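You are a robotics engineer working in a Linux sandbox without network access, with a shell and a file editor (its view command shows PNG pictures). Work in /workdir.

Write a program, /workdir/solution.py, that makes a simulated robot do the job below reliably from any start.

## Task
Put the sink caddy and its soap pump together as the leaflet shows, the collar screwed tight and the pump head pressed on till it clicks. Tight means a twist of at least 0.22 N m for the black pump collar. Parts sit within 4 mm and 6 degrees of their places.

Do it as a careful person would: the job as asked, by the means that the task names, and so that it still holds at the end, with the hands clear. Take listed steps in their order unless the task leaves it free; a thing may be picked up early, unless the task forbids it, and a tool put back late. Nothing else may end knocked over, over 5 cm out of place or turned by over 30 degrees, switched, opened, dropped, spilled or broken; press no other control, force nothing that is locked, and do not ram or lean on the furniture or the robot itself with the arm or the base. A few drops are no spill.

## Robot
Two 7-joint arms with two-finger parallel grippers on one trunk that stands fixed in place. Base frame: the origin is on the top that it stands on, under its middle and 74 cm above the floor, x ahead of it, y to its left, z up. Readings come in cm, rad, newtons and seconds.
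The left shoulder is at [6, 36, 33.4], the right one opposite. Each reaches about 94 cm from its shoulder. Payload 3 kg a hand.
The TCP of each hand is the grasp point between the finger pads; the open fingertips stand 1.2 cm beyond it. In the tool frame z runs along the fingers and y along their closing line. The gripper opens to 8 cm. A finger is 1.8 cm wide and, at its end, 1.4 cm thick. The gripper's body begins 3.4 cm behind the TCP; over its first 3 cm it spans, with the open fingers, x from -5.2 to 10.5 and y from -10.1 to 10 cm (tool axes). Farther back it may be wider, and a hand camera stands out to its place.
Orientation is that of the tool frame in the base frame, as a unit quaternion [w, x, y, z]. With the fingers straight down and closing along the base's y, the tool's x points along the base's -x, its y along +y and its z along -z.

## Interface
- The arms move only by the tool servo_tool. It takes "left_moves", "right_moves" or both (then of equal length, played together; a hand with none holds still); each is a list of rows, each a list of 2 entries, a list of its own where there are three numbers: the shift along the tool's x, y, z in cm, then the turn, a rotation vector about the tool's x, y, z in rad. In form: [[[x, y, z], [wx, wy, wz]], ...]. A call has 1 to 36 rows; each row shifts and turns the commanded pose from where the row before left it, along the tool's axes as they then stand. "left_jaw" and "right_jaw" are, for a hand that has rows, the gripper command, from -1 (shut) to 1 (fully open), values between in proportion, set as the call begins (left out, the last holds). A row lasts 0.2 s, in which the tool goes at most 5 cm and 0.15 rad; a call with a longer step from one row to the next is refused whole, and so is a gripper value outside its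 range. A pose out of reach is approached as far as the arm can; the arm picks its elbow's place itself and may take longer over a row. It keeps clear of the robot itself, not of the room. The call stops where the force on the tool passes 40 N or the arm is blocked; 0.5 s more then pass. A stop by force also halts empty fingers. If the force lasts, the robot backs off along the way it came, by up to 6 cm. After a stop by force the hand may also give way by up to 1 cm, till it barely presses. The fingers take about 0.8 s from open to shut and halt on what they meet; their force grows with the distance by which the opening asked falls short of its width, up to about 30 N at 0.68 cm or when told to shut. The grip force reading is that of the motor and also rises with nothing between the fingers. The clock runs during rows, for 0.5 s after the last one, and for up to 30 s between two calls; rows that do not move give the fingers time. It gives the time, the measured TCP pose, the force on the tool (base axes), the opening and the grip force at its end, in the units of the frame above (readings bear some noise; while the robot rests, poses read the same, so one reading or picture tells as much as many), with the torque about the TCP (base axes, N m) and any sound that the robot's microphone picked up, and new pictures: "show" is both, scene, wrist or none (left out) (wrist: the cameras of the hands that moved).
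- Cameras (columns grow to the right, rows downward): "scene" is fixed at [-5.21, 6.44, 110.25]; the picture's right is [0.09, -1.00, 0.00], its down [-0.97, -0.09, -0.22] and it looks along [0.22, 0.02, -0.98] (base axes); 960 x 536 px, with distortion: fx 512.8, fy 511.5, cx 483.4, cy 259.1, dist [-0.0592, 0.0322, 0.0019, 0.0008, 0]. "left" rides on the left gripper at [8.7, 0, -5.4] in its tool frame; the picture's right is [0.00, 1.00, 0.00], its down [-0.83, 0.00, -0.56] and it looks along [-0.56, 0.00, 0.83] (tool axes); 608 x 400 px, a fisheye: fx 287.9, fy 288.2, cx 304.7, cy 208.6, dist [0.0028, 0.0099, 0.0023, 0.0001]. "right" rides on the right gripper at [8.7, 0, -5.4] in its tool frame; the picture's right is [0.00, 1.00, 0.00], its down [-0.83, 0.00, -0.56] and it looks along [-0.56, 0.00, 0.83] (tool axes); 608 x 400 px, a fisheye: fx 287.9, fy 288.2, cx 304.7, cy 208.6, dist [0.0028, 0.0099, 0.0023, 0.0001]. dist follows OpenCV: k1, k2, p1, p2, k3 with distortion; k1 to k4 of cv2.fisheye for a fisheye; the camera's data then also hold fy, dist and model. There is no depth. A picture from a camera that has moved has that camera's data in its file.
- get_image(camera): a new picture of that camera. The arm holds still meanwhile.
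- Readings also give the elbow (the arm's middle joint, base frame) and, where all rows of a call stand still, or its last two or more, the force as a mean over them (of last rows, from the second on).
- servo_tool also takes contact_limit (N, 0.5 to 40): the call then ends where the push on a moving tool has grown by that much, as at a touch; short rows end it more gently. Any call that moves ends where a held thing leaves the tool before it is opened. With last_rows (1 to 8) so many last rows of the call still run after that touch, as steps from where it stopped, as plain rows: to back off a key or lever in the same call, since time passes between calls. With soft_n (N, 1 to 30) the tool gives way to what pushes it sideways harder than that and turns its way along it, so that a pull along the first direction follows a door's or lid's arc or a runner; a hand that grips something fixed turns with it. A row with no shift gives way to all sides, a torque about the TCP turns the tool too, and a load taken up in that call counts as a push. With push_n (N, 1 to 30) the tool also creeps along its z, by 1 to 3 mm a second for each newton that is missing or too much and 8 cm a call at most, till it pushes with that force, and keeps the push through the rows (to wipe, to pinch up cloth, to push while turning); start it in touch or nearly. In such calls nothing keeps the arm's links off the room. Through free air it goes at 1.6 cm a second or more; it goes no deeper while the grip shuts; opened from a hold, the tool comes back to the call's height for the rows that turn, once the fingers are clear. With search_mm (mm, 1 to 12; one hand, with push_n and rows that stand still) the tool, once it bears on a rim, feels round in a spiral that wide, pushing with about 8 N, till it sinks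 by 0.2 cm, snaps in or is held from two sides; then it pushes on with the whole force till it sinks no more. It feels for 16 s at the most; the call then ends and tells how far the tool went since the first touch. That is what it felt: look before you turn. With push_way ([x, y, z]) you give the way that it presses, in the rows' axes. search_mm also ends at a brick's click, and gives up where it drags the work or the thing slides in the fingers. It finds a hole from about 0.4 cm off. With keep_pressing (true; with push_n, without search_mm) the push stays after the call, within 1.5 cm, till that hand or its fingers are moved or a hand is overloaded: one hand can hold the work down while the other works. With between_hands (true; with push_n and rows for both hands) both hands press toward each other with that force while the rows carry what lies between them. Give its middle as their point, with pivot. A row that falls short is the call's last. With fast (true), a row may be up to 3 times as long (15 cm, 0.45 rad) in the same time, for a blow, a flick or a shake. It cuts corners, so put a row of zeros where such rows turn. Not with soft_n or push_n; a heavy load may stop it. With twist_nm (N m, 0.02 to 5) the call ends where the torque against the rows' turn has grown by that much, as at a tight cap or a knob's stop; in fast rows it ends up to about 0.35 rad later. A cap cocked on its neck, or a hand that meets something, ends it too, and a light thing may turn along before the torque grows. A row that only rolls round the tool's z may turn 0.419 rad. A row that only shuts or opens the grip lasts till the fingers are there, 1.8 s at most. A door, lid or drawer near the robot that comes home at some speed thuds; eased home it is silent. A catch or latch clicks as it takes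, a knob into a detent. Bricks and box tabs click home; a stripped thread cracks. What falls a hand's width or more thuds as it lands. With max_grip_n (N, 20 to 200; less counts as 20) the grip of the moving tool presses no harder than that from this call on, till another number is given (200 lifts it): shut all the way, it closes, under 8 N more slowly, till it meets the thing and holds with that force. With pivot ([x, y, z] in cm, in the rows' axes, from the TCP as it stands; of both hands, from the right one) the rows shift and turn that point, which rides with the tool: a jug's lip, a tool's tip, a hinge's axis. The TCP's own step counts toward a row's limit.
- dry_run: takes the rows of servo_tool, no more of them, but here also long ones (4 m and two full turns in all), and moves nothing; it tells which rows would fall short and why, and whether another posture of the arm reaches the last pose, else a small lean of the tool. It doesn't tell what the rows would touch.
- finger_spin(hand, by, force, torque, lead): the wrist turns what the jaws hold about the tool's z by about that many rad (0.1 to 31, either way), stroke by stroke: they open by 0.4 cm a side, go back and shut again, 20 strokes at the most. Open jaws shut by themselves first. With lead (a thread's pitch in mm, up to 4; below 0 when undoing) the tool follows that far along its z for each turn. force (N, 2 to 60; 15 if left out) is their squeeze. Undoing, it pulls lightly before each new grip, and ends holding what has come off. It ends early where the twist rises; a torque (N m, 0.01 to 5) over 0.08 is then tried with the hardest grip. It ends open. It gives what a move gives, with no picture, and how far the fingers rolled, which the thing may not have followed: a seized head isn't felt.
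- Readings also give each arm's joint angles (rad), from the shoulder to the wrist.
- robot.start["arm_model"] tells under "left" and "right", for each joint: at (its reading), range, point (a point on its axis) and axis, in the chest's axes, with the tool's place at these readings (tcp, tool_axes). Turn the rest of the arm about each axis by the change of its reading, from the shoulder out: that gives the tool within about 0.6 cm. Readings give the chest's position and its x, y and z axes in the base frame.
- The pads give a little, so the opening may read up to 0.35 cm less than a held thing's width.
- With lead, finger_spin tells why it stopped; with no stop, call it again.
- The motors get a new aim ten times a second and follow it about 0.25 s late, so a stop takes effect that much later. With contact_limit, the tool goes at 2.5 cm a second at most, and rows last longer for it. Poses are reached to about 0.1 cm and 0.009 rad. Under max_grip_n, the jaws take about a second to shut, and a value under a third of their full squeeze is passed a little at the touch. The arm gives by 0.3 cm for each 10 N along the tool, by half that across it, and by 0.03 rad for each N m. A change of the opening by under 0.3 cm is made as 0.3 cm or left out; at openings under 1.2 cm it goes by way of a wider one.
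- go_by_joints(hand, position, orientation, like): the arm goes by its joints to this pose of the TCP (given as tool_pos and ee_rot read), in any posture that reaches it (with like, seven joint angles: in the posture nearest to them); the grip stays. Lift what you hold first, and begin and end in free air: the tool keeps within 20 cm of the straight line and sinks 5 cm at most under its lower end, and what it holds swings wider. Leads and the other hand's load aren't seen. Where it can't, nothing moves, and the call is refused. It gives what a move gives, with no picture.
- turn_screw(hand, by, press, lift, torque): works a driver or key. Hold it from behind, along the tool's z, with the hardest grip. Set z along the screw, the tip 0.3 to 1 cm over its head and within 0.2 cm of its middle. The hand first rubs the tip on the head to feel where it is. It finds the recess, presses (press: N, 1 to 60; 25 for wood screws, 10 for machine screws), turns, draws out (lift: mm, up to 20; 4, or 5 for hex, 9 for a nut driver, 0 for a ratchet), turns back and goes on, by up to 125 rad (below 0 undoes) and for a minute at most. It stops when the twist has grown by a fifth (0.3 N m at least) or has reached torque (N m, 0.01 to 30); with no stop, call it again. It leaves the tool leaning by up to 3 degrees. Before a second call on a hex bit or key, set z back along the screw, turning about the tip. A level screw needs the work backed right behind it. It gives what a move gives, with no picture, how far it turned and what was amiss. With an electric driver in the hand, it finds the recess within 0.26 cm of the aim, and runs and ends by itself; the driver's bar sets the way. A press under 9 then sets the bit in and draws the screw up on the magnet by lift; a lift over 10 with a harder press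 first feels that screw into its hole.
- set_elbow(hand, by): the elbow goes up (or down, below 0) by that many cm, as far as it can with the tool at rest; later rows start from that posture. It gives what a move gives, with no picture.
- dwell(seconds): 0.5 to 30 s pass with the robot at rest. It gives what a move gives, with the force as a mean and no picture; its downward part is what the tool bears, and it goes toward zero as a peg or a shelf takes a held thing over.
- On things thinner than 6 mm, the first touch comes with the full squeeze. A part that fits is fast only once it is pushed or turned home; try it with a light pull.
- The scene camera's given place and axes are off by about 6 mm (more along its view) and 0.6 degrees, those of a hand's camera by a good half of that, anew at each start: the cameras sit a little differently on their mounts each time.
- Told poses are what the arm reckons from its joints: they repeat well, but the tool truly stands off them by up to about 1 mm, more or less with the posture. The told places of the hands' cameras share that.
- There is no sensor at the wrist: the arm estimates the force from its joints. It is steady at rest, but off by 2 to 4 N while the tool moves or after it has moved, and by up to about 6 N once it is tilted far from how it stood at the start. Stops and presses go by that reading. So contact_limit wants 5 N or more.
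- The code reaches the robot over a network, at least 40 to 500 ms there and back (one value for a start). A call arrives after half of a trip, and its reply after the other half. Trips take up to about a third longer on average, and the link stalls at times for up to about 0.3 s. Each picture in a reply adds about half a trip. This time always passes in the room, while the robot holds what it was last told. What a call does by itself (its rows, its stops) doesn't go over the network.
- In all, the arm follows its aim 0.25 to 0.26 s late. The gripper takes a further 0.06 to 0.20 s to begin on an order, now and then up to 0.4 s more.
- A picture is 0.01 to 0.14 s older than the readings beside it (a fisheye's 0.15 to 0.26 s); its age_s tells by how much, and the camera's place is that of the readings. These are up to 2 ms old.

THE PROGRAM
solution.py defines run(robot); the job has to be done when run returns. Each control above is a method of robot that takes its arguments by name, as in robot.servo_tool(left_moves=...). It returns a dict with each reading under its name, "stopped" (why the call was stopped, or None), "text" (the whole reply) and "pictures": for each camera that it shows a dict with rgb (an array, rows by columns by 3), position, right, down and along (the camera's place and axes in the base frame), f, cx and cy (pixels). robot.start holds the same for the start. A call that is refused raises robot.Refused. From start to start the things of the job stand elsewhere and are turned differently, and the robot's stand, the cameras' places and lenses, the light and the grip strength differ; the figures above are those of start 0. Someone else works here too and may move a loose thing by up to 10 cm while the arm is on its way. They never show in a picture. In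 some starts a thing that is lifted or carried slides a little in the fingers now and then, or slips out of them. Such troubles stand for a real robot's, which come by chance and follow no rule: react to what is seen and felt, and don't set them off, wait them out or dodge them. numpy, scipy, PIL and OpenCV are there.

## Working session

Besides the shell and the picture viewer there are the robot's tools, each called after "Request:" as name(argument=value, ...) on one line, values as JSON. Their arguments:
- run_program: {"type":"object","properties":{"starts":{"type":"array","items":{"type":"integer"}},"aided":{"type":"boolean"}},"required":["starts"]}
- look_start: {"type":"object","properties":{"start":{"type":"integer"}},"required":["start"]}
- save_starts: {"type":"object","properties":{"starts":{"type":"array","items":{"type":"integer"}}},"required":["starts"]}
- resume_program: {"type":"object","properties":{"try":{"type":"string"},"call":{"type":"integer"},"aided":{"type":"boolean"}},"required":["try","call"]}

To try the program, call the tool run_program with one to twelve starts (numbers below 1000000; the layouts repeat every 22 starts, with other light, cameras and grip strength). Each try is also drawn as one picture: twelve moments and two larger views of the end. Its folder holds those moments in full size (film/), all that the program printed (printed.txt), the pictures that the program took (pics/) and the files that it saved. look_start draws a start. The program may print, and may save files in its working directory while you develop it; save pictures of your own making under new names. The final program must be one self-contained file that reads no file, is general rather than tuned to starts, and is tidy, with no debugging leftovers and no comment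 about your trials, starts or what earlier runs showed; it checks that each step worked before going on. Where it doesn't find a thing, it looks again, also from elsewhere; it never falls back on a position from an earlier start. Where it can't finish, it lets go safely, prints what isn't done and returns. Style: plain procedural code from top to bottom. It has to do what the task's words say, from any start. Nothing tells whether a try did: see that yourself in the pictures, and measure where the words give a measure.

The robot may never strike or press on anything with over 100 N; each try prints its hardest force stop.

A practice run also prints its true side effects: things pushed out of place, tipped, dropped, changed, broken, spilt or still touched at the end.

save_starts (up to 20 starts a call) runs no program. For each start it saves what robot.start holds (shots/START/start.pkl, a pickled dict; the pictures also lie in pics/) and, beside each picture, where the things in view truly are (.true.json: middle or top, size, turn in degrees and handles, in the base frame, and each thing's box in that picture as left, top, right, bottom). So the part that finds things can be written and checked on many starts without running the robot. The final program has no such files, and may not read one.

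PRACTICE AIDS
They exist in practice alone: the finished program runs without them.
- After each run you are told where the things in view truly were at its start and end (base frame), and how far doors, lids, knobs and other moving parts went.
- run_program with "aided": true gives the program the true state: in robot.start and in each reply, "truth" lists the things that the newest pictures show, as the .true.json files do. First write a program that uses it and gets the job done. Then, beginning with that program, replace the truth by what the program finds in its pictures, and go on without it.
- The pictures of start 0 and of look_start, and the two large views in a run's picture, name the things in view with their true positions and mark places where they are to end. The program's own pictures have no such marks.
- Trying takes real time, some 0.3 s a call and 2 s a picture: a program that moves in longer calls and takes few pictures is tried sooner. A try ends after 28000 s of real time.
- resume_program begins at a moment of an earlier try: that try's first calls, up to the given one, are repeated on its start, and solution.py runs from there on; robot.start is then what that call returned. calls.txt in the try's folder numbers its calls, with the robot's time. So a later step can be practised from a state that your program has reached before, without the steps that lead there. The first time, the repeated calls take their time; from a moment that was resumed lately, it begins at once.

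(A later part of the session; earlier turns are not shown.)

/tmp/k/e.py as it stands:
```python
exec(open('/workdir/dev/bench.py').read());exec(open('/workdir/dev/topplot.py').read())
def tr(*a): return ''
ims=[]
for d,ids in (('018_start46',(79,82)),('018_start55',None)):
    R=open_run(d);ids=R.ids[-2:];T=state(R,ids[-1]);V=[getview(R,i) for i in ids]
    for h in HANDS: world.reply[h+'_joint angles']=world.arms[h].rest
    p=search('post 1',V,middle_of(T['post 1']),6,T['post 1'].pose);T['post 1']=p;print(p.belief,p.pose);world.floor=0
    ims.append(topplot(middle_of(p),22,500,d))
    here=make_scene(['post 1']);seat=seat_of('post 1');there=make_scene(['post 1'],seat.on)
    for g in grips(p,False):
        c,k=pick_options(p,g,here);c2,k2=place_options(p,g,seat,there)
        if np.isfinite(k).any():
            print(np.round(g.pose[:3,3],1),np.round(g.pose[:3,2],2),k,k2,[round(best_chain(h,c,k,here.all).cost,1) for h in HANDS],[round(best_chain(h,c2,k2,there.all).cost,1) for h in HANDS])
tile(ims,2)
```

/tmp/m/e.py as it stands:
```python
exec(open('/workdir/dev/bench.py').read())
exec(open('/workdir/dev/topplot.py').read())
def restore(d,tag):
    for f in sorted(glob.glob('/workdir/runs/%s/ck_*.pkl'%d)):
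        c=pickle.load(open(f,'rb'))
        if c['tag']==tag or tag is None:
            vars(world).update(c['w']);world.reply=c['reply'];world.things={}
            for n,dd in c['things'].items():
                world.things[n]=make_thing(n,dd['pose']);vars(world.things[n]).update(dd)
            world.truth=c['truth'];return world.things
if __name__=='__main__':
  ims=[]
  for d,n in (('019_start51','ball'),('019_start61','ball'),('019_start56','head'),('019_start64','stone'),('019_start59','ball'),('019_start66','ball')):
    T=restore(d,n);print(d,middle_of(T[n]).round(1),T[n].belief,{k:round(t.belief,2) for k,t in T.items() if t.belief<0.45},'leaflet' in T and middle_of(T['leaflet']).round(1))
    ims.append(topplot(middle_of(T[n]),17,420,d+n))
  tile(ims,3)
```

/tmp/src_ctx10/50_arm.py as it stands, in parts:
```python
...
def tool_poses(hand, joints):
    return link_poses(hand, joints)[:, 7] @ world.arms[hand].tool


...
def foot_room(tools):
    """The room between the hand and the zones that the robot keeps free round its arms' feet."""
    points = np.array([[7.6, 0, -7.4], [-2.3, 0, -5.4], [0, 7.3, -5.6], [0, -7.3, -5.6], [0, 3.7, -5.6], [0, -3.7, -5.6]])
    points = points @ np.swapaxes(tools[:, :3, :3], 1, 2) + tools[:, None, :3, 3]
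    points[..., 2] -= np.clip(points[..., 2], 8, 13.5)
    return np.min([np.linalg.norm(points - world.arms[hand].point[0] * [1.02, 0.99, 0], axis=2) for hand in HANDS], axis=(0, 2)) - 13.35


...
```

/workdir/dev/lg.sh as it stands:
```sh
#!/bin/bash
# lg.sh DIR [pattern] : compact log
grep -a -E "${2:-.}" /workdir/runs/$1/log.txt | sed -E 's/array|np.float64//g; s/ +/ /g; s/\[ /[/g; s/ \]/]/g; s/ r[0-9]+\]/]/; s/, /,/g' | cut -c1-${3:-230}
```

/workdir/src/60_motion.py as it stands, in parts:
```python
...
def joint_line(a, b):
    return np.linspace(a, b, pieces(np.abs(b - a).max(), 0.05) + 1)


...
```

```bash
cd /workdir; for s in 118 98 99; do echo "=== $s"; dev/lg.sh 023_start$s '.' 250 | awk '/MARK head/,0' | grep -v -E "watch|  try|base \[" | head -26; done
```

```text
=== 118
[344 t884] === MARK head
[344 t884] plan head None
[354 t913] try head [15.84 45.67 1.7] 0.55 [15.91 45.15 1.16] 3
[354 t913] search head 0.55 [15.91 45.15 1.16] 0.02 TRUE head=[15.9,45.1,1.2] y-162.0 t0
[359 t930] search head 0.47 [16.03 45.05 1.17] 0.02 TRUE head=[15.9,45.1,1.2] y-162.0 t0
[359 t930] plan head None
[359 t930] aside head [17.45 11.37 0.1] [0. 0. 1.]
[364 t964] confirm head [15.95 45. 1.17] s0.62 lean[0.16 0.24] 0.62 0.47 [0. 0.62 0.52] TRUE head=[15.9,45.1,1.2] y-162.0 t0
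[366 t967] confirm head [15.96 45.01 1.19] s0.55 lean[0.12 0.35] 0.55 0.47 [0. 0.55 0.45] TRUE head=[15.9,45.1,1.2] y-162.0 t0
[368 t971] gripped head 6.12 6.25 [-0.7 1.6 0.9]
[370 t973] in hand head 0.58 ((0.58),([-0.03,0.07,-0.06]),1) ((0.24),([0.04,0.02,-0.12]),8)
[370 t973] TROUBLE head the head cannot be set in as it is held
[372 t976] aside head [17.24 10.87 0.1] [0. 0. 1.]
[373 t976] in hand head 0.6 ((0.6),([-0.02,0.08,-0.06]),1) ((0.26),([0.04,0.03,-0.11]),8)
[373 t976] REFUSED go_by_joints it found no way there; nothing moved left [-1.13 0.31 0.76 2.85 2.53 -0.44 0.47] [-0.99 0.01 0.99 2.82 1.22 -0.04 -0.51]
[374 t987] REFUSED go_by_joints it found no way there; nothing moved left [-1.08 0.22 0.81 2.83 2.16 -0.32 0.15] [-0.99 0.01 0.99 2.82 1.22 -0.04 -0.51]
[375 t989] REFUSED go_by_joints it found no way there; nothing moved left [-1.04 0.15 0.85 2.82 1.9 -0.23 -0.1] [-0.99 0.01 0.99 2.82 1.22 -0.04 -0.51]
[377 t992] STOP go_by_joints stopped (left hand): the held thing left the tool; the commanded pose is now the measured [42.75 46.26 11.85] [42.86 -36.04 38.86] [-0.99 0.01 0.99 2.82 1.22 -0.04 -0.51]
[377 t993] TROUBLE head the left arm was stopped (stopped (left hand): the held thing left the tool; the commanded pose is now the measured one)
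[388 t1018] try head [47.36 47.26 2.5] 0.25 [46.83 47.8 1.96] 3
[388 t1018] try head [35.36 60.76 1.7] 0.07 [36.61 63.44 1.17] 3
[388 t1018] try head [32.36 52.26 1.7] 0.16 [34.61 52.03 1.2] 3
[388 t1018] try head [36.86 52.26 1.7] 0.17 [40.38 52.04 1.2] 3
[388 t1018] try head [41.36 57.26 1.7] 0.01 [44.82 57.43 1.17] 3
[388 t1018] try head [57.36 60.26 1.7] 0.44 [59.26 63.97 1.17] 2
[388 t1018] search head 0.44 [59.26 63.97 1.17] 179.97 TRUE head=[46.5,47.6,1.7] y131.0 t90
=== 98
[220 t512] === MARK head
[220 t512] plan head None
[229 t534] try head [18.51 36.58 1.7] 0.54 [18.01 36.07 1.14] 3
[229 t534] search head 0.54 [18.01 36.07 1.14] 0.01 TRUE head=[18.0,36.1,1.2] y101.0 t0
[235 t547] search head 0.56 [18. 36.15 1.17] 0.04 TRUE head=[18.0,36.1,1.2] y101.0 t0
[235 t547] plan head None
[235 t547] aside head [17.98 11.57 0.1] [0. 0. 1.]
[240 t566] confirm head [18.03 36.17 1.17] s0.73 lean[0.41 0.16] 0.73 0.56 [0. 0.72 0.62] TRUE head=[18.0,36.1,1.2] y101.0 t0
[242 t569] confirm head [18.05 36.19 1.2] s0.76 lean[0.87 0.21] 0.76 0.56 [0. 0.76 0.66] TRUE head=[18.0,36.1,1.2] y101.0 t0
[244 t572] gripped head 0.63 0.7 [1.3 2.3 -0.3]
[246 t574] in hand head 0.55 ((0.17),([0.03,0.06,-0.07]),2) ((0.31),([-1.77,-0.03,0.58]),-34) ((0.23),([-1.67,-0.04,0.16]),-25)
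[246 t574] TROUBLE head the head cannot be set in as it is held
[263 t619] try head [15.46 -0.6 1.7] 0.3 [13.58 -1.09 1.16] 3
[263 t619] try head [0.96 9.4 1.7] 0.14 [-2.56 6.26 1.16] 3
[263 t619] try head [7.46 -5.6 1.7] 0.14 [4.41 -4.49 1.16] 3
[263 t619] try head [6.46 -11.6 1.7] 0.07 [3.65 -13.11 1.17] 3
[263 t619] try head [25.46 2.4 1.7] 0.13 [28.37 1.95 1.11] 3
[263 t619] search head 0.3 [13.58 -1.09 1.16] 0.01 TRUE head=[15.5,-0.4,3.1] y-92.0 t91
[267 t640] try head [15.03 -1.09 1.7] 0.2 [16.85 -1.72 1.18] 2
[267 t640] search head 0.2 [16.85 -1.72 1.18] 179.98 TRUE head=[15.5,-0.4,3.1] y-92.0 t91
[267 t640] try head [15.96 -0.6 1.7] 0.31 [13.59 -1.09 1.16] 3
[267 t640] try head [0.96 9.4 1.7] 0.14 [-2.56 6.26 1.16] 3
[267 t640] try head [7.46 -5.6 1.7] 0.14 [4.41 -4.49 1.16] 3
[267 t640] try head [6.46 -11.6 1.7] 0.07 [3.65 -13.11 1.17] 3
[267 t640] try head [25.46 2.4 1.7] 0.13 [28.37 1.95 1.11] 3
[267 t640] search head 0.31 [13.59 -1.09 1.16] 0.02 TRUE head=[15.5,-0.4,3.1] y-92.0 t91
=== 99
[225 t492] === MARK head
[225 t492] plan head None
[235 t519] try head [18.24 40.31 2.5] 0.46 [19.28 41.78 1.99] 3
[235 t519] search head 0.46 [19.28 41.78 1.99] 0.03 TRUE head=[19.3,41.7,2.0] y154.0 t0
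[239 t533] search head 0.56 [19.29 41.74 1.99] 0.02 TRUE head=[19.3,41.7,2.0] y154.0 t0
[239 t533] plan head None
[239 t533] aside head [12.53 14.3 0.1] [0. 0. 1.]
[243 t570] confirm head [19.21 41.83 1.98] s0.76 lean[0.15 0.08] 0.68 0.56 [0. 0.76 0.66] TRUE head=[19.3,41.7,2.0] y154.0 t0
[245 t572] confirm head [19.19 41.76 1.97] s0.79 lean[0.07 -0.19] 0.7 0.56 [0. 0.79 0.69] TRUE head=[19.3,41.7,2.0] y154.0 t0
[247 t576] gripped head 0.61 0.7 [0.4 0. 0.3]
[249 t578] in hand head 0.71 ((0.71),([-0.05,0.04,-0.07]),0) ((0.42),([0.21,0.02,0.19]),8)
[249 t578] REFUSED go_by_joints it found no way there; nothing moved left [-0.09 0.26 -0.73 2.82 -2.55 -0.45 -0.29] [-0.41 -0.17 -0.13 2.61 -2.09 0.02 -0.97]
[250 t580] REFUSED go_by_joints it found no way there; nothing moved left [-0.14 0.14 -0.61 2.77 -2.4 -0.32 -0.51] [-0.41 -0.17 -0.13 2.61 -2.09 0.02 -0.97]
[255 t589] REFUSED go_by_joints it found no way there; nothing moved left [-0.33 0.73 1.43 2.6 -1.06 0.72 -1.75] [-0.58 0.81 1.3 2.87 -1.23 0.85 -2.03]
[256 t590] REFUSED go_by_joints it found no way there; nothing moved left [-0.41 0.73 1.38 2.69 -1.09 0.74 -1.85] [-0.58 0.81 1.3 2.87 -1.23 0.85 -2.03]
[257 t592] REFUSED go_by_joints it found no way there; nothing moved left [-0.48 0.73 1.34 2.78 -1.13 0.76 -1.96] [-0.58 0.81 1.3 2.87 -1.23 0.85 -2.03]
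[258 t593] REFUSED go_by_joints it found no way there; nothing moved left [-0.62 1.02 1.33 2.82 -1.34 1.04 -1.93] [-0.58 0.81 1.3 2.87 -1.23 0.85 -2.03]
[260 t595] glide missed left None [-1.42 -0.69 0.8] [0.01 -0.02 0.03] [-0.62 1.02 1.33 2.83 -1.34 1.03 -1.93] left hand out of reach,approached as far as the arm can: row 1 (row 1: the arm would meet the robot's body; short by 0.9 cm and 0.017 rad) |
[261 t596] glide missed left None [-1.4 -0.69 0.8] [0.01 -0.02 0.03] [-0.62 1.02 1.33 2.83 -1.34 1.03 -1.93] left hand out of reach,approached as far as the arm can: row 1 (row 1: the arm would meet the robot's body; short by 0.9 cm and 0.017 rad) | 
[261 t596] TROUBLE head the left hand did not arrive (out of reach)
[264 t597] in hand head 0.55 ((0.55),([-0.03,0.04,-0.06]),0) ((0.33),([0.23,0.02,0.2]),8)
[264 t597] TROUBLE head the head cannot be set in as it is held
[266 t599] aside head [12.53 14.3 0.1] [0. 0. 1.]
[267 t599] in hand head 0.56 ((0.56),([-0.03,0.04,-0.05]),0) ((0.32),([0.23,0.03,0.2]),8)
[267 t599] REFUSED go_by_joints it found no way there; nothing moved left [-0.62 1.02 1.33 2.83 -1.34 1.03 -1.93] [-0.65 1.04 1.31 2.85 -1.36 1.06 -1.97]
[267 t599] REFUSED go_by_joints it found no way there; nothing moved left [-0.62 1.02 1.33 2.83 -1.34 1.03 -1.93] [-0.65 1.04 1.31 2.85 -1.36 1.06 -1.97]
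```

```bash
cd /workdir; echo "=== 92"; dev/lg.sh 023_start92 'MARK|TROUBLE|STOP|SOUND|MOVED|pushed|aside|after (grid|rail|cup)|plan (grid|cup|rail|stone)|search (grid|cup|stone)' 235 | awk '/MARK collar/,0' | grep -v "MOVED stone" | head -70
```

```text
=== 92
[222 t523] === MARK collar
[237 t558] STOP go_by_joints stopped (left hand): the held thing left the tool; the commanded pose is now the measured [42.66 45.04 22.37] [42.81 -36.01 38.77] [-0.63 -0.47 0.41 2.9 1.16 0.53 -1.46]
[237 t558] SOUND go_by_joints thud
[237 t561] TROUBLE collar the left arm was stopped (stopped (left hand): the held thing left the tool; the commanded pose is now the measured one)
[289 t752] STOP finger_spin the twist at the wrist rose to the torque asked for [42.83 36.01 38.86] [27.59 25.6 13.73] [0]
[293 t771] === MARK head
[306 t819] aside head [12.96 14.57 0.1] [0. 0. 1.]
[361 t956] SOUND servo_tool snap
[367 t968] === MARK post 1
[391 t1016] === MARK post 2
[410 t1050] STOP servo_tool stopped in row 2 (right hand): it sank and bears again,or is held from two sides; the com [36.89 21.06 20.17] [32.82 4.49 10.7] [0]
[415 t1060] === MARK rail
[415 t1060] plan rail ('right',(5.9),([0.48,0. ,19.32]),([-0.97,0. ,0.26]),([-1. ,0.61,1.35,2.74,2.58,-0.5 ,-2.29]))
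[418 t1069] STOP go_by_joints stopped (right hand): the arm was blocked (forearm on something outside); the commanded po [36.89 21.04 20.17] [23.63 -25.74 9.55] [-1. 0.61 1.35 2.74 2.58 -0.5 -2.29]
[418 t1072] TROUBLE rail the right arm was stopped (stopped (right hand): the arm was blocked (forearm on something outside); the commanded pose is now the measured one)
[421 t1076] plan rail ('right',(7.2),([0.5 ,0. ,19.45]),([-1.,0.,-0.]),([0.54,0.23,0.51,2.68,2.65,-0.54,-1.64]))
[471 t1186] after rail [32.7 12.05 11.98] s0.63 lean[0.08 -57.3] 0.58 [0.73 0.31 0.26 0.15 0.29] [-0.04 0.11 -0.] 0.0 TRUE rail=[32.8,12.0,11.9] y0.0 t90
[471 t1186] === MARK grid
[471 t1186] plan grid ('right',(6.2),([-0. ,-0.13,1.68]),([0. ,0.26,-0.97]),([-0.49,0.65,1.53,2.78,-1.15,0.98,-3.1]))
[500 t1251] after grid [26.25 16.58 2.79] s0.61 lean[6.66 -0.13] 0.59 [0.33 0.43 0.51 0.59 0.47 0.43 0.11] [-0.78 -0.02 0.34] 0.12 TRUE grid=[26.3,16.5,2.9] y-90.0 t7
[504 t1272] pushed grid right 8 [1. 0. 0.] 2.0 [-0. 0. -1.] None [-0.4 2.4 -0.8] [-0.05 -0.02 -0.04]
[511 t1289] pushed grid right 0 [-0. 1. -0.] 1.0 [0.17 0. -0.98] None [-0.3 0.8 0.2] [-0.01 -0.03 0.02]
[515 t1294] after grid [26.99 16.62 2.74] s0.64 lean[6.24 -0.01] 0.63 [0.71 0.66 0.67 0.53 0.42 0.34 0.56] [-0.1 -0.03 0.29] 0.11 TRUE grid=[27.0,16.5,2.8] y-90.0 t6
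[519 t1313] pushed grid right 8 [1. -0. 0.] 2.0 [0. 0. -1.] None [0.4 2.5 -0.2] [-0.09 -0.01 0.]
[526 t1330] pushed grid right 0 [0. 1. -0.] 1.0 [0.17 -0. -0.98] None [0.9 1.1 0.] [0. -0.03 -0.04]
[530 t1335] after grid [27.02 16.67 2.72] s0.65 lean[6.03 -0.25] 0.64 [0.7 0.65 0.66 0.43 0.42 0.34 0.58] [-0.07 0.03 0.26] 0.11 TRUE grid=[27.0,16.6,2.8] y-90.0 t6
[534 t1353] pushed grid right 8 [1. -0. 0.] 2.0 [0. 0. -1.] None [-1.2 2. 0.1] [-0.08 0.01 -0.04]
[541 t1371] pushed grid right 0 [0. 1. -0.] 1.0 [0.17 -0. -0.98] None [1.3 2.3 0.7] [-0.08 -0.01 -0.07]
[545 t1375] after grid [27.01 16.68 2.73] s0.63 lean[6.03 -0.3] 0.62 [0.7 0.65 0.66 0.44 0.43 0.34 0.55] [-0.08 0.05 0.27] 0.11 TRUE grid=[27.0,16.6,2.8] y-90.0 t6
[549 t1394] pushed grid right 8 [1. -0. 0.] 2.0 [0. 0. -1.] None [-0.6 1.7 0.7] [-0.03 -0.01 0.02]
[556 t1411] pushed grid right 0 [0. 1. -0.] 1.0 [0.17 -0. -0.98] None [1.3 0.1 -0.5] [-0.02 -0.06 -0.06]
[560 t1416] after grid [27.07 16.68 2.78] s0.66 lean[6.36 -0.02] 0.65 [0.46 0.52 0.66 0.47 0.42 0.34 0.56] [-0.07 0.03 0.33] 0.11 TRUE grid=[27.1,16.6,2.8] y-90.0 t6
[560 t1416] plan grid None
[570 t1446] search grid 0.65 [26.93 16.67 2.92] 5.85 TRUE grid=[27.1,16.6,2.8] y-90.0 t6
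[576 t1463] search grid 0.54 [26.97 16.76 2.83] 6.09 TRUE grid=[27.1,16.6,2.8] y-90.0 t6
[581 t1478] after grid [27.08 16.67 2.66] s0.60 lean[5.5 -0.66] 0.59 [0.71 0.65 0.64 0.49 0.49 0.34 0.64] [-0.04 0.06 0.2] 0.1 TRUE grid=[27.1,16.6,2.8] y-90.0 t6
[588 t1502] pushed grid right 8 [1. -0. 0.] 2.0 [-0. -0. -1.] None [0. 1. 0.8] [-0.05 0.02 0.]
[598 t1530] pushed grid right 0 [0. 1. -0.] 1.0 [0.17 -0. -0.98] None [1.7 0.4 0.7] [0.01 -0.04 -0.04]
[602 t1535] after grid [27.08 16.68 2.78] s0.67 lean[6.33 0.03] 0.66 [0.44 0.56 0.66 0.45 0.42 0.34 0.56] [-0.06 0.02 0.32] 0.11 TRUE grid=[27.1,16.6,2.8] y-90.0 t6
[606 t1554] pushed grid right 8 [1. -0. 0.] 2.0 [0. 0. -1.] None [-0.5 0.9 -0.6] [-0.07 0.03 -0.04]
[613 t1571] pushed grid right 0 [0. 1. -0.] 1.0 [0.17 -0. -0.98] None [0.5 0.7 0.1] [-0. -0.06 -0.08]
[617 t1576] after grid [26.98 16.68 2.79] s0.60 lean[5.93 0.17] 0.58 [0.45 0.49 0.63 0.46 0.41 0.34 0.55] [-0.15 0.02 0.33] 0.1 TRUE grid=[27.1,16.6,2.8] y-90.0 t6
[621 t1595] pushed grid right 8 [1. -0. 0.] 2.0 [0. 0. -1.] None [0. 2.3 -0.8] [-0.01 -0.04 -0.03]
[628 t1612] pushed grid right 0 [0. 1. -0.] 1.0 [0.17 -0. -0.98] None [0.7 1.4 -0.5] [-0. -0. 0.02]
[632 t1617] after grid [26.98 16.73 2.81] s0.58 lean[6.16 0.09] 0.56 [0.45 0.39 0.67 0.32 0.29 0.23 0.56] [-0.15 0.08 0.35] 0.11 TRUE grid=[27.2,16.7,2.8] y-90.0 t6
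[636 t1636] pushed grid right 8 [1. -0. 0.] 2.0 [0. 0. -1.] None [0.1 2. -1.] [-0.05 0.04 -0.05]
[643 t1654] pushed grid right 0 [0. 1. -0.] 1.0 [0.17 -0. -0.98] None [-0.5 0.5 0.1] [-0.05 -0. -0.03]
[647 t1659] after grid [27.03 16.74 2.8] s0.59 lean[6.14 0.16] 0.57 [0.46 0.38 0.68 0.31 0.3 0.24 0.56] [-0.1 0.08 0.34] 0.11 TRUE grid=[27.2,16.7,2.8] y-90.0 t6
[647 t1659] plan grid None
[647 t1659] TROUBLE grid there is no way to grip the grid
[651 t1693] after grid [27.03 16.74 2.81] s0.68 lean[6.16 0.15] 0.66 [0.46 0.38 0.68 0.3 0.29 0.24 0.68] [-0.11 0.08 0.35] 0.11 TRUE grid=[27.2,16.7,2.8] y-90.0 t6
[655 t1713] pushed grid right 8 [1. -0. 0.] 2.0 [0. 0. -1.] None [-0.4 1.9 -1.2] [-0.06 0.01 0.01]
[662 t1732] pushed grid right 0 [0. 1. -0.] 1.0 [0.17 -0. -0.98] None [0.2 1.7 -0.2] [0.02 -0.01 -0.07]
[666 t1737] after grid [26.98 16.73 2.81] s0.59 lean[6.05 0.16] 0.58 [0.46 0.39 0.67 0.3 0.29 0.24 0.56] [-0.14 0.08 0.35] 0.11 TRUE grid=[27.2,16.7,2.8] y-90.0 t6
[670 t1756] pushed grid right 8 [1. -0. 0.] 2.0 [0. 0. -1.] None [-0.9 1.9 -1.3] [-0.02 0.03 0.01]
[677 t1774] pushed grid right 0 [0. 1. -0.] 1.0 [0.17 -0. -0.98] None [1.1 1.7 -1.5] [-0.04 -0.05 -0.08]
[681 t1778] after grid [27. 16.73 2.8] s0.60 lean[5.95 0.15] 0.59 [0.45 0.37 0.67 0.3 0.29 0.24 0.55] [-0.1 0.08 0.34] 0.11 TRUE grid=[27.2,16.7,2.8] y-90.0 t6
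[685 t1797] pushed grid right 8 [1. -0. 0.] 2.0 [0. 0. -1.] None [-0.5 2.8 -0.1] [-0.09 0.02 -0.03]
[692 t1815] pushed grid right 0 [0. 1. -0.] 1.0 [0.17 -0. -0.98] None [0.5 1.5 -1.2] [0.05 -0.03 -0.06]
[696 t1819] after grid [27.03 16.73 2.81] s0.55 lean[6.05 0.24] 0.54 [0.46 0.37 0.67 0.33 0.29 0.24 0.55] [-0.11 0.08 0.35] 0.11 TRUE grid=[27.2,16.7,2.8] y-90.0 t6
[700 t1838] pushed grid right 8 [1. -0. 0.] 2.0 [0. 0. -1.] None [-0.4 1.3 0.4] [-0.09 0.02 -0.05]
[707 t1856] pushed grid right 0 [0. 1. -0.] 1.0 [0.17 -0. -0.98] None [0.8 1.6 -0.6] [-0.03 0.02 0.03]
[711 t1861] after grid [26.97 16.74 2.81] s0.61 lean[6.02 0.19] 0.6 [0.45 0.38 0.67 0.3 0.3 0.24 0.52] [-0.15 0.08 0.35] 0.11 TRUE grid=[27.2,16.7,2.8] y-90.0 t6
[711 t1861] plan grid None
[711 t1861] TROUBLE grid there is no way to grip the grid
[715 t1895] after grid [27.04 16.74 2.77] s0.74 lean[5.87 0.3] 0.72 [0.45 0.36 0.37 0.29 0.29 0.23 0.66] [-0.06 0.09 0.31] 0.1 TRUE grid=[27.2,16.7,2.8] y-90.0 t6
[719 t1914] pushed grid right 8 [1. 0. 0.] 2.0 [-0. 0. -1.] None [0. 2.9 0.] [-0.01 -0.03 -0.01]
[726 t1932] pushed grid right 0 [-0. 1. -0.] 1.0 [0.17 0. -0.98] None [1.2 1.7 -0.8] [0.03 -0.05 -0.05]
[730 t1937] after grid [26.98 16.73 2.81] s0.60 lean[6.11 0.24] 0.59 [0.45 0.38 0.68 0.3 0.29 0.23 0.57] [-0.14 0.08 0.35] 0.11 TRUE grid=[27.2,16.7,2.8] y-90.0 t6
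[734 t1955] pushed grid right 8 [1. -0. 0.] 2.0 [0. 0. -1.] None [0.8 2.1 -0.2] [-0.06 -0.03 0.]
```

```bash
cd /workdir; echo "=== 92"; dev/lg.sh 023_start92 'MARK|TROUBLE|STOP|SOUND|MOVED|aside|after (grid|cup)|plan (grid|cup|rail|stone)|search (grid|cup|stone)|watch' 235 | awk '/\[734 t/,0' | head -5; dev/lg.sh 023_start92 'MARK|TROUBLE|STOP|SOUND|MOVED|aside|after (grid|cup)|plan (grid|cup|rail|stone)|search (grid|cup|stone)' 255 | tail -17; echo "=== 116";  dev/lg.sh 023_start116 'MARK|TROUBLE|STOP|SOUND|MOVED|aside|pushed|plan |search |confirm (post|stone|rail)|REFUSED' 235 | awk '/MARK post 1/,0' | head -60
```

```text
=== 92
[760 t2019] after grid [26.95 16.74 2.81] s0.58 lean[6.12 0.18] 0.56 [0.45 0.39 0.67 0.3 0.29 0.24 0.56] [-0.15 0.08 0.35] 0.11 TRUE grid=[27.2,16.7,2.8] y-90.0 t6
[775 t2059] after grid [26.77 16.74 2.79] s0.57 lean[5.13 0.23] 0.56 [0.45 0.37 0.37 0.26 0.25 0.23 0.51] [-0.33 0.1 0.33] 0.09 TRUE grid=[27.2,16.7,2.8] y-90.0 t6
[775 t2059] === MARK cup
[775 t2059] plan cup ('right',(2.3),([-0.13,0. ,3.88]),([0.26,0. ,-0.97]),([1.01,0.03,-0.21,2.71,0.61,0.48,-2.12]))
[785 t2082] STOP servo_tool stopped in row 6 (right hand): the held thing left the tool; the commanded pose is now the [42.8 36. 38.82] [31.47 -5.88 9.7] [0]
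[785 t2085] TROUBLE cup the right hand did not arrive (stopped in row 6 (right hand): the held thing left the tool; the commanded pose is now the measured one)
[796 t2108] search cup 0.67 [31.79 -5.83 2.89] 0.09 TRUE cup=[31.9,-5.9,2.9] y18.0 t0
[801 t2123] search cup 0.51 [31.88 -5.78 2.84] 0.1 TRUE cup=[31.9,-5.9,2.9] y18.0 t0
[801 t2123] plan cup ('right',(3.3),([-0.13,0. ,3.88]),([0.26,0. ,-0.97]),([-0.95,0.68,1.4 ,2.77,-1.43,0.45,0.38]))
[804 t2132] STOP go_by_joints stopped (right hand): the arm was blocked (forearm on something outside); the commanded po [42.82 35.97 38.84] [31.53 -7.55 11.37] [-0.95 0.68 1.4 2.77 -1.43 0.45 0.38]
[804 t2135] TROUBLE cup the right arm was stopped (stopped (right hand): the arm was blocked (forearm on something outside); the commanded pose is now the measured one)
[806 t2137] plan cup ('right',(3.9),([-0.13,0. ,3.88]),([0.26,0. ,-0.97]),([-0.85,0.46,1.49,2.77,-1.5 ,0.46,1.42]))
[833 t2189] after cup [27.15 7.12 3.04] s0.76 lean[-0.2 0.04] 0.55 [0.55 0.51] [0.02 -0.04 -0.01] 0.0 TRUE cup=[27.1,7.0,3.1] y1.0 t0
[833 t2189] === MARK stone
[833 t2189] plan stone None
[842 t2216] search stone 0.67 [5.78 -15.55 1.27] 0.01 TRUE stone=[5.7,-15.6,1.3] y-115.0 t0
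 if a[0] in('TROUBLE','search','plan') and world.reply['t']>json.load(open('/workdir/modes.json')).get('cap',1e9): raise Abort('too long')
=== 116
[247 t518] === MARK post 1
[247 t518] plan post 1 ('right',(1.3),([0.13,0. ,10.28]),([-0.26,0. ,-0.97]),([-0.06,-0.11,-0.04,2.64,0.41,0.67,1.17]))
[250 t524] confirm post 1 [47.65 -35.71 7.45] s0.82 lean[-0.01 -0.] 0.82 0.89 [0. 0.82 0.72] TRUE post 1=[47.8,-29.2,7.5] y-2.0 t0
[252 t527] confirm post 1 [47.67 -35.67 7.48] s0.85 lean[0.02 -0.36] 0.84 0.89 [0. 0.84 0.74] TRUE post 1=[47.8,-29.2,7.5] y-2.0 t0
[271 t554] === MARK post 2
[271 t554] plan post 2 ('right',(1.4),([-0. ,0. ,10.3]),([0.,0.,-1.]),([0.16,-0.11,0. ,2.63,-0.01,0.62,-1.38]))
[274 t561] confirm post 2 [47.74 -29.31 7.44] s0.93 lean[0.04 0.98] 0.91 0.78 [0. 0.93 0.83] TRUE post 2=[37.8,0.3,6.9] y90.0 t0
[276 t564] confirm post 2 [47.78 -29.39 7.48] s0.92 lean[-0.35 2.04] 0.9 0.78 [0. 0.92 0.83] TRUE post 2=[37.8,0.3,6.9] y90.0 t0
[288 t580] TROUBLE post 2 the right hand did not arrive (stopped in row 2 (right hand): the force on the tool changed by as much as was asked; the commanded pose now lies on the row's line,as far along as the tool got)
[292 t582] STOP go_by_joints stopped (right hand): the held thing left the tool; the commanded pose is now the measured [42.3 0.99 20.29] [38.04 -15.64 18.03] [0.55 -0.29 0.02 2.79 -0.01 0.62 -0.99]
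[292 t585] TROUBLE post 2 the right arm was stopped (stopped (right hand): the held thing left the tool; the commanded pose is now the measured one)
[299 t592] === MARK rail
[299 t592] plan rail ('right',(7.2),([0.5 ,0. ,19.45]),([-1.,0.,-0.]),([-1.77,0.52,1.32,2.68,2.57,-0.51,-3.04]))
[303 t602] confirm rail [36.37 -43.22 2.68] s0.82 lean[-57.28 1.51] 0.76 0.59 [0. 0.82 0.72] TRUE rail=[36.3,-43.2,2.7] y-92.0 t90
[305 t605] confirm rail [36.36 -43.24 2.69] s0.78 lean[-57.28 1.49] 0.74 0.59 [0. 0.78 0.69] TRUE rail=[36.3,-43.2,2.7] y-92.0 t90
[309 t610] REFUSED go_by_joints it found no way there; nothing moved right [-1.66 0.54 1.28 2.71 2.48 -0.46 -2.89] [-1.02 0.36 0.95 2.36 1.27 0.41 -2.24]
[310 t613] REFUSED go_by_joints it found no way there; nothing moved right [-1.49 0.49 1.18 2.61 2.26 -0.24 -2.81] [-1.02 0.36 0.95 2.36 1.27 0.41 -2.24]
[311 t616] REFUSED go_by_joints it found no way there; nothing moved right [-1.39 0.56 1.15 2.43 2.12 -0.1 -2.92] [-1.02 0.36 0.95 2.36 1.27 0.41 -2.24]
[312 t617] REFUSED go_by_joints it found no way there; nothing moved right [-1.43 0.97 1.38 2.26 1.8 -0.3 -3.] [-1.02 0.36 0.95 2.36 1.27 0.41 -2.24]
[313 t620] REFUSED go_by_joints it found no way there; nothing moved right [-1.27 1.22 1.45 1.95 2.21 -0.57 -3.65] [-1.04 0.65 0.99 2.22 1.48 0.01 -2.67]
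[313 t620] TROUBLE rail the right arm refused a move (it found no way there; nothing moved)
[317 t624] REFUSED go_by_joints it found no way there; nothing moved right [-1.44 1.01 1.4 2.28 1.7 -0.33 -2.92] [-1.05 0.6 0.88 2.3 1.02 0.28 -2.54]
[318 t626] REFUSED go_by_joints it found no way there; nothing moved right [-1.35 0.98 1.29 2.23 1.66 -0.24 -3.03] [-1.05 0.6 0.88 2.3 1.02 0.28 -2.54]
[322 t630] MOVED grid [21.0,-29.5,0.7] [15.1,-30.2,0.7] 0
[322 t630] MOVED stone [28.9,-36.9,2.1] [22.8,-37.9,2.1] 0
[322 t630] MOVED cup [32.5,-26.6,2.9] [23.6,-27.1,2.9] 0
[322 t630] MOVED brush [39.1,-36.4,4.5] [32.2,-35.2,4.5] 0
[322 t630] MOVED caddy board [38.1,-35.2,1.4] [32.6,-34.0,1.4] 0
[326 t635] MOVED cup [23.6,-27.1,2.9] [24.3,-25.9,2.9] 0
[333 t650] MOVED cup [24.3,-25.9,2.9] [24.8,-24.9,2.9] 0
[361 t692] === MARK grid
[361 t692] plan grid None
[363 t698] MOVED leaflet [64.1,-8.3,13.3] [62.7,-8.5,13.3] 0
[373 t717] search grid 0.73 [15.09 -30.29 0.7] 0.08 TRUE grid=[15.1,-30.2,0.7] y100.0 t0
[377 t727] search grid 0.57 [15.04 -30.2 0.63] 0.07 TRUE grid=[15.1,-30.2,0.7] y100.0 t0
[377 t727] plan grid None
[377 t727] aside stone [17.99 -4.21 0.1] [0. 0. 1.]
[378 t759] TROUBLE grid no free way for the left arm
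[380 t763] plan grid None
[380 t763] aside stone [17.99 -4.21 0.1] [0. 0. 1.]
[385 t800] confirm stone [28.88 -37.07 2.1] s0.10 lean[-0.01 0.] 0.04 0.73 [0. 0.1 0.03] TRUE stone=[22.8,-37.9,2.1] y11.0 t0
[385 t800] TROUBLE grid the stone is not where it was
[387 t802] plan grid None
[398 t855] search stone 0.55 [22.75 -37.92 1.98] 0.69 TRUE stone=[22.8,-37.9,2.1] y11.0 t0
[404 t874] search stone 0.59 [22.79 -37.86 2.02] 0.32 TRUE stone=[22.8,-37.9,2.1] y11.0 t0
[404 t874] aside stone [17.99 -4.21 0.1] [0. 0. 1.]
[410 t892] confirm stone [22.6 -37.93 2.05] s0.57 lean[0.42 -0.08] 0.54 0.59 [0. 0.56 0.48] TRUE stone=[22.8,-37.9,2.1] y11.0 t0
[412 t895] confirm stone [22.62 -37.92 2.06] s0.27 lean[0.52 -0.31] 0.23 0.59 [0. 0.26 0.16] TRUE stone=[22.8,-37.9,2.1] y11.0 t0
[412 t895] TROUBLE grid the stone is not where it was
[415 t900] plan grid None
[425 t957] search stone 0.54 [22.84 -37.88 2.05] 0.93 TRUE stone=[22.8,-37.9,2.1] y11.0 t0
[430 t970] search stone 0.55 [22.81 -37.96 1.98] 0.79 TRUE stone=[22.8,-37.9,2.1] y11.0 t0
[430 t970] aside stone [17.99 -4.21 0.1] [0. 0. 1.]
[435 t987] confirm stone [22.62 -37.92 2.] s0.51 lean[0.58 -0.53] 0.48 0.55 [0. 0.51 0.41] TRUE stone=[22.8,-37.9,2.1] y11.0 t0
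[437 t990] confirm stone [22.65 -37.92 2.02] s0.24 lean[0.48 -0.69] 0.2 0.55 [0. 0.24 0.14] TRUE stone=[22.8,-37.9,2.1] y11.0 t0
[437 t990] TROUBLE grid the stone is not where it was
[440 t994] plan grid None
[451 t1051] search stone 0.58 [22.78 -37.86 1.92] 0.14 TRUE stone=[22.8,-37.9,2.1] y11.0 t0
[457 t1064] search stone 0.54 [22.84 -37.88 1.98] 3.59 TRUE stone=[22.8,-37.9,2.1] y11.0 t0
[457 t1064] aside stone [17.99 -4.21 0.1] [0. 0. 1.]
```

```bash
cd /workdir; cat > /tmp/m/r1.py <<'E'
__name__='x'
exec(open('/tmp/m/e.py').read())
import re
restore('020_start94','rail')
for f in sorted(glob.glob('/workdir/runs/*/log.txt')):
    L=open(f,errors='ignore').read().split('\n');held=None;last=-9;step=''
    for l in L:
        if 'MARK' in l: step=l.split('MARK')[1];held=None
        if ' gripped ' in l: held=l.split('gripped')[1].split()[0]
        if ' after ' in l or 'left the tool' in l or 'search' in l and 'searched' not in l: held=None
        m=re.match(r'\[(\d+) .*REFUSED go_by_joints (.*) (left|right) \[(.*)\] \[(.*)\]',l)
        if m:
            n=int(m[1])
            if n>last+1:
                a,b=[np.array(x.split(),float) for x in (m[4],m[5])]
                if len(b)==7:
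                    T=tool_poses(m[3],joint_line(a,b))
                    print(f.split('/')[3],n,step,held,m[2][:18],m[3][0],a.round(1),b.round(1),T[0,:3,3].round(),T[-1,:3,3].round(),'foot',foot_room(T).min().round(1))
            last=n
E
OPENBLAS_NUM_THREADS=1 python /tmp/m/r1.py | sed -E 's/ +/ /g' | tail -50; python - <<'E'
import pickle
s=pickle.load(open('/workdir/shots/0/start.pkl','rb'));print(s['arm_model']['left']['range'])
E
```

```text
017_start23 492 head None it found no way th r [ 0.6 1.1 1. 1.5 -0.7 1. -1.2] [ 0.6 1.1 1. 1.5 -0.7 1. -1.3] [18. 33. 11.] [18. 33. 9.] foot -1.7
017_start23 500 head None it found no way th r [ 0.6 1.1 1. 1.5 -0.7 1. -1.2] [ 0.6 1.1 1. 1.5 -0.7 1. -1.3] [18. 33. 11.] [18. 33. 9.] foot -1.7
017_start23 508 head None it found no way th r [ 0.6 1.1 1. 1.5 -0.7 1. -1.2] [ 0.6 1.1 1. 1.5 -0.7 1. -1.3] [18. 33. 11.] [18. 33. 9.] foot -1.7
017_start23 516 head None it found no way th r [ 0.6 1.1 1. 1.5 -0.7 1. -1.2] [ 0.6 1.1 1. 1.5 -0.7 1. -1.3] [18. 33. 11.] [18. 33. 9.] foot -1.7
018_start65 129 rail rail it found no way th r [-1.1 0.4 1.6 2.9 2.4 -0.2 -2. ] [-0.2 0.1 0.7 2.5 1.2 0.4 -1.4] [ 26. -26. 8.] [48. -9. 17.] foot 0.7
019_start58 307 rail rail it found no way th r [ 1. -0.3 -0.5 2.9 2.4 -0.5 1.2] [ 1. -0.1 -0.8 2.8 0.7 0.3 1.8] [ 28. -35. 15.] [ 44. -29. 14.] foot 6.5
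019_start59 440 grid grid it found no way th r [ 1.5 0.2 -0.7 2.4 -1.9 -0.2 0.6] [ 1. 0.4 0.1 2.7 -1.4 0.3 -0.3] [31. 8. 18.] [18. -3. 1.] foot 13.9
019_start64 307 rail rail it found no way th r [ 0.8 0.2 -0. 2.8 2.5 -0.4 1.2] [ 0.9 -0.2 -0.2 2.5 2.1 0.2 1.5] [ 25. -31. 8.] [48. -4. 34.] foot 3.9
019_start64 385 grid grid it found no way th r [ 0.8 -0.3 0.1 2.9 -0.5 -0.1 0. ] [ 1. 0.3 0. 2.4 -1.8 0.4 -2. ] [28. 3. 26.] [30. 9. 9.] foot 14.7
019_start64 458 stone stone it found no way th r [ 0.2 0.8 1.1 2.3 -1.2 0.8 -2.6] [ 0.8 -0.2 0.4 2.7 -0.9 0.6 0.3] [18. 13. 7.] [27. 1. 21.] foot 6.2
019_start66 339 head head it found no way th l [-1.8 0.3 1.2 2.9 2.6 -0.3 1.2] [-0.3 -0. 0.6 2.9 0.9 0.2 -0.8] [18. 46. 7.] [39. 30. 10.] foot 0.9
019_start66 461 rail rail it found no way th r [ 0.3 0.2 0.4 2.8 2.4 -0.4 -1.7] [ 0.2 0.1 -0.1 2.8 1.1 0.2 -1.9] [ 26. -32. 8.] [ 43. -35. 9.] foot 0.9
019_start67 203 collar collar it found no way th l [-0.9 0.2 0.3 2.8 2.4 -0.4 -0.2] [-0.4 -0.3 0.3 2.8 1.1 0.4 -1.3] [17. 54. 8.] [46. 40. 21.] foot 1.7
019_start67 369 rail rail it found no way th r [ 1.7 -0. -0.6 2.9 2.4 -0.5 -1.4] [ 0.7 -0.3 -0. 2.6 0.6 0.7 -1.5] [ 25. -26. 14.] [39. -6. 27.] foot 2.2
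019_start69 49 bottle bottle it found no way th l [-0. -0.2 -0.1 2.7 -1. 0.2 -1.6] [ 0.3 -0. -0.2 2.8 -2.6 -0.4 -2. ] [51. 39. 21.] [27. 26. 14.] foot 4.0
019_start69 137 spring spring it found no way th l [ 0. -0.6 -0. 2.5 -0. 1.2 -0.3] [-0.4 -0.6 -0.1 2.8 0.3 1.3 -2.5] [43. 36. 39.] [32. 44. 27.] foot 16.3
019_start69 192 collar collar it found no way th l [ 0.1 0.5 -1.3 2.8 -2.5 -0.4 1.4] [ 0.8 -0.4 -1.3 2.6 -1.1 0.6 1.2] [13. 55. 8.] [45. 57. 18.] foot 1.7
019_start69 243 head head it found no way th l [ 0.6 0.2 -0.8 2.8 2.7 -0.2 1.8] [ 0.1 -0.4 0. 2.9 1.8 0.6 1. ] [25. 50. 8.] [45. 28. 23.] foot 3.6
019_start69 251 head head it found no way th l [ 0.6 -0.4 0.2 2.8 -0.8 0.6 -1.9] [ 0.9 -0.1 0. 2.7 -1.7 -0.1 -2.3] [37. 8. 27.] [22. -4. 20.] foot 21.6
019_start69 253 head head it found no way th l [ 0.9 -0.1 0.1 2.7 -1.7 -0.1 -2.3] [ 1.3 0.3 -0.3 2.4 -2.8 -0.3 -3.1] [21. -4. 20.] [22. 4. 10.] foot 14.6
019_start69 452 grid grid it found no way th r [-0.1 0.2 0.9 2.6 1.2 -0.3 0.8] [ 0.4 0. 0.6 2.4 -0.1 -0.2 0.7] [ 48. -14. 15.] [37. 17. 36.] foot 25.4
019_start69 455 grid grid it found no way th r [-0.4 0. 1.4 2.4 0.2 -0.2 0.4] [ 0. -0.2 0.8 2.9 -2. -0. 0.8] [37. 18. 37.] [ 20. -12. 11.] foot 7.5
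020_start101 138 rail rail it found no way th r [-1.7 0.5 1.3 2.8 2.5 -0.4 -2.8] [-0.9 0.2 0.9 2.4 1.4 0.4 -2.7] [ 26. -41. 8.] [ 59. -34. 18.] foot 1.1
020_start101 317 brush brush it found no way th r [ 0. -0.1 -0.2 2.8 1.2 0.3 -2.1] [ 0.6 -0.1 0.4 2.7 2.7 -0.5 -1.7] [ 45. -43. 14.] [ 26. -21. 15.] foot 6.9
020_start94 116 rail rail it found no way th r [-1.7 0.6 1.3 2.7 2.4 -0.5 -2.9] [-1. 0.1 1. 2.3 1.6 0.4 -2.4] [ 27. -43. 8.] [ 63. -34. 25.] foot 2.9
020_start96 226 collar collar it found no way th r [ 0.7 1.2 0.9 1.2 -0.9 1.2 -0.7] [ 0.9 0.7 0.4 1.6 -0.5 0.6 -1.5] [26. 36. 9.] [29. 35. 19.] foot 2.2
023_start116 309 rail rail it found no way th r [-1.7 0.5 1.3 2.7 2.5 -0.5 -2.9] [-1. 0.4 1. 2.4 1.3 0.4 -2.2] [ 27. -43. 8.] [ 61. -36. 16.] foot 3.0
023_start116 317 rail rail it found no way th r [-1.4 1. 1.4 2.3 1.7 -0.3 -2.9] [-1. 0.6 0.9 2.3 1. 0.3 -2.5] [ 58. -42. 13.] [ 61. -42. 9.] foot 31.3
023_start118 373 head head it found no way th l [-1.1 0.3 0.8 2.8 2.5 -0.4 0.5] [-1. 0. 1. 2.8 1.2 -0. -0.5] [16. 45. 7.] [44. 45. 13.] foot 0.0
023_start90 240 head head it found no way th l [-1.7 0.3 1. 2.8 2.3 -0.3 -2.2] [-1.6 -0. 1.3 2.7 2.2 0.3 -1.4] [18. 55. 7.] [42. 51. 12.] foot 2.1
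023_start90 323 rail rail it found no way th r [ 1.7 0.1 -0.5 2.5 2. -0.5 -1.3] [ 0.8 -0. -0.3 2.8 1.3 0.7 -1.6] [36. -7. 20.] [ 36. -13. 13.] foot 15.6
023_start90 511 stone None it found no way th r [ 0.9 -0.5 -0.2 2.3 0.1 0.9 0.4] [ 0.6 -1.1 0.1 2.4 -0.1 0.8 0.3] [43. -3. 49.] [ 31. -14. 68.] foot 42.5
023_start92 83 bottle bottle it found no way th l [-0.1 -0.3 -0.1 2.8 -0.8 0.3 -1.4] [ 0.2 -0. -0.2 2.8 -2.6 -0.5 1.1] [47. 42. 21.] [28. 26. 14.] foot 4.7
023_start92 234 collar collar it found no way th l [-1.1 0.2 0.3 2.8 2.4 -0.4 -0.1] [-0.6 -0.5 0.4 2.9 1.2 0.5 -1.5] [11. 55. 7.] [43. 45. 22.] foot 0.9
023_start92 432 rail rail it found no way th r [ 0.6 0.1 0.4 2.7 2.4 -0.5 -0.9] [ 0.5 -0.1 0.2 2.8 1.1 0.3 -1.1] [ 29. -19. 13.] [ 37. -11. 14.] foot 8.1
023_start93 233 head head it found no way th l [-0.8 0.4 0.9 2.8 2.6 -0.5 0.6] [ 0. -0.1 0.6 2.6 1. 0.4 -1.4] [22. 38. 8.] [47. 9. 22.] foot 2.4
023_start93 320 rail rail it found no way th r [ 1.6 -0.2 -0.5 2.8 1.9 -0.5 -1.4] [ 1. -0.1 -0.3 2.6 1.4 0.4 -1.2] [ 32. -16. 19.] [45. -9. 21.] foot 11.0
023_start93 457 cup cup it found no way th r [ 1.7 -0.3 -0.6 2.8 0.4 -0.1 -0.1] [ 2. 0.4 -0.9 2.6 0.1 0.3 1.3] [30. 4. 25.] [32. 2. 9.] foot 21.0
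023_start95 222 head head it found no way th l [ 0.9 0.3 -0.7 2.9 2.4 -0.1 -0.7] [ 0.6 -0.3 -0.2 3. 0.5 0.3 0.6] [26. 45. 7.] [39. 23. 17.] foot 1.8
023_start95 305 rail rail it found no way th r [ 0.8 0.2 -0.4 2.8 2.7 -0.4 -2.2] [ 0.5 0.1 -0.6 2.6 1.3 0.2 -1.7] [ 27. -35. 9.] [ 49. -43. 12.] foot 0.5
023_start95 444 cup cup it found no way th r [ 0.4 0. -0. 2.8 0.5 0.5 -2.4] [ 0.4 -0.4 0. 2.9 2.2 -0.1 -1.4] [ 39. -22. 10.] [ 37. -31. 20.] foot 10.5
023_start99 48 bottle bottle it found no way th l [ 0.1 -0.4 -0.2 2.7 -0.5 0.4 -1.2] [ 0.3 -0. -0.2 2.8 -2.6 -0.5 1.1] [50. 37. 29.] [28. 26. 14.] foot 4.4
023_start99 249 head head it found no way th l [-0.1 0.3 -0.7 2.8 -2.6 -0.4 -0.3] [-0.4 -0.2 -0.1 2.6 -2.1 0. -1. ] [20. 43. 8.] [48. 52. 23.] foot 1.4
023_start99 255 head head it found no way th l [-0.3 0.7 1.4 2.6 -1.1 0.7 -1.8] [-0.6 0.8 1.3 2.9 -1.2 0.8 -2. ] [17. -4. 13.] [15. 12. 5.] foot 11.4
023_start99 267 head head it found no way th l [-0.6 1. 1.3 2.8 -1.3 1. -1.9] [-0.6 1. 1.3 2.8 -1.4 1.1 -2. ] [16. 10. 6.] [15. 12. 5.] foot 11.6
023_start99 273 head head it found no way th l [-0.6 1. 1.3 2.8 -1.3 1. -1.9] [-0.6 1. 1.3 2.8 -1.4 1.1 -2. ] [16. 10. 6.] [15. 12. 5.] foot 11.6
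023_start99 279 head head it found no way th l [-0.6 1. 1.3 2.8 -1.3 1. -1.9] [-0.6 1. 1.3 2.8 -1.4 1.1 -2. ] [16. 10. 6.] [15. 12. 5.] foot 11.6
023_start99 285 head head it found no way th l [-0.6 1. 1.3 2.8 -1.3 1. -1.9] [-0.6 1. 1.3 2.8 -1.4 1.1 -2. ] [16. 10. 6.] [15. 12. 5.] foot 11.6
023_start99 291 head head it found no way th l [-0.6 1. 1.3 2.8 -1.3 1. -1.9] [-0.6 1. 1.3 2.8 -1.4 1.1 -2. ] [16. 10. 6.] [15. 12. 5.] foot 11.6
023_start99 297 head head it found no way th l [-0.6 1. 1.3 2.8 -1.3 1. -1.9] [-0.6 1. 1.3 2.8 -1.4 1.1 -2. ] [16. 10. 6.] [15. 12. 5.] foot 11.6
[[-2.86234, 2.86234], [-1.72788, 1.72788], [-2.86234, 2.86234], [0.10472, 3.03687], [-2.86234, 2.86234], [-0.57596, 3.12414], [-3.64774, 2.07694]]
```

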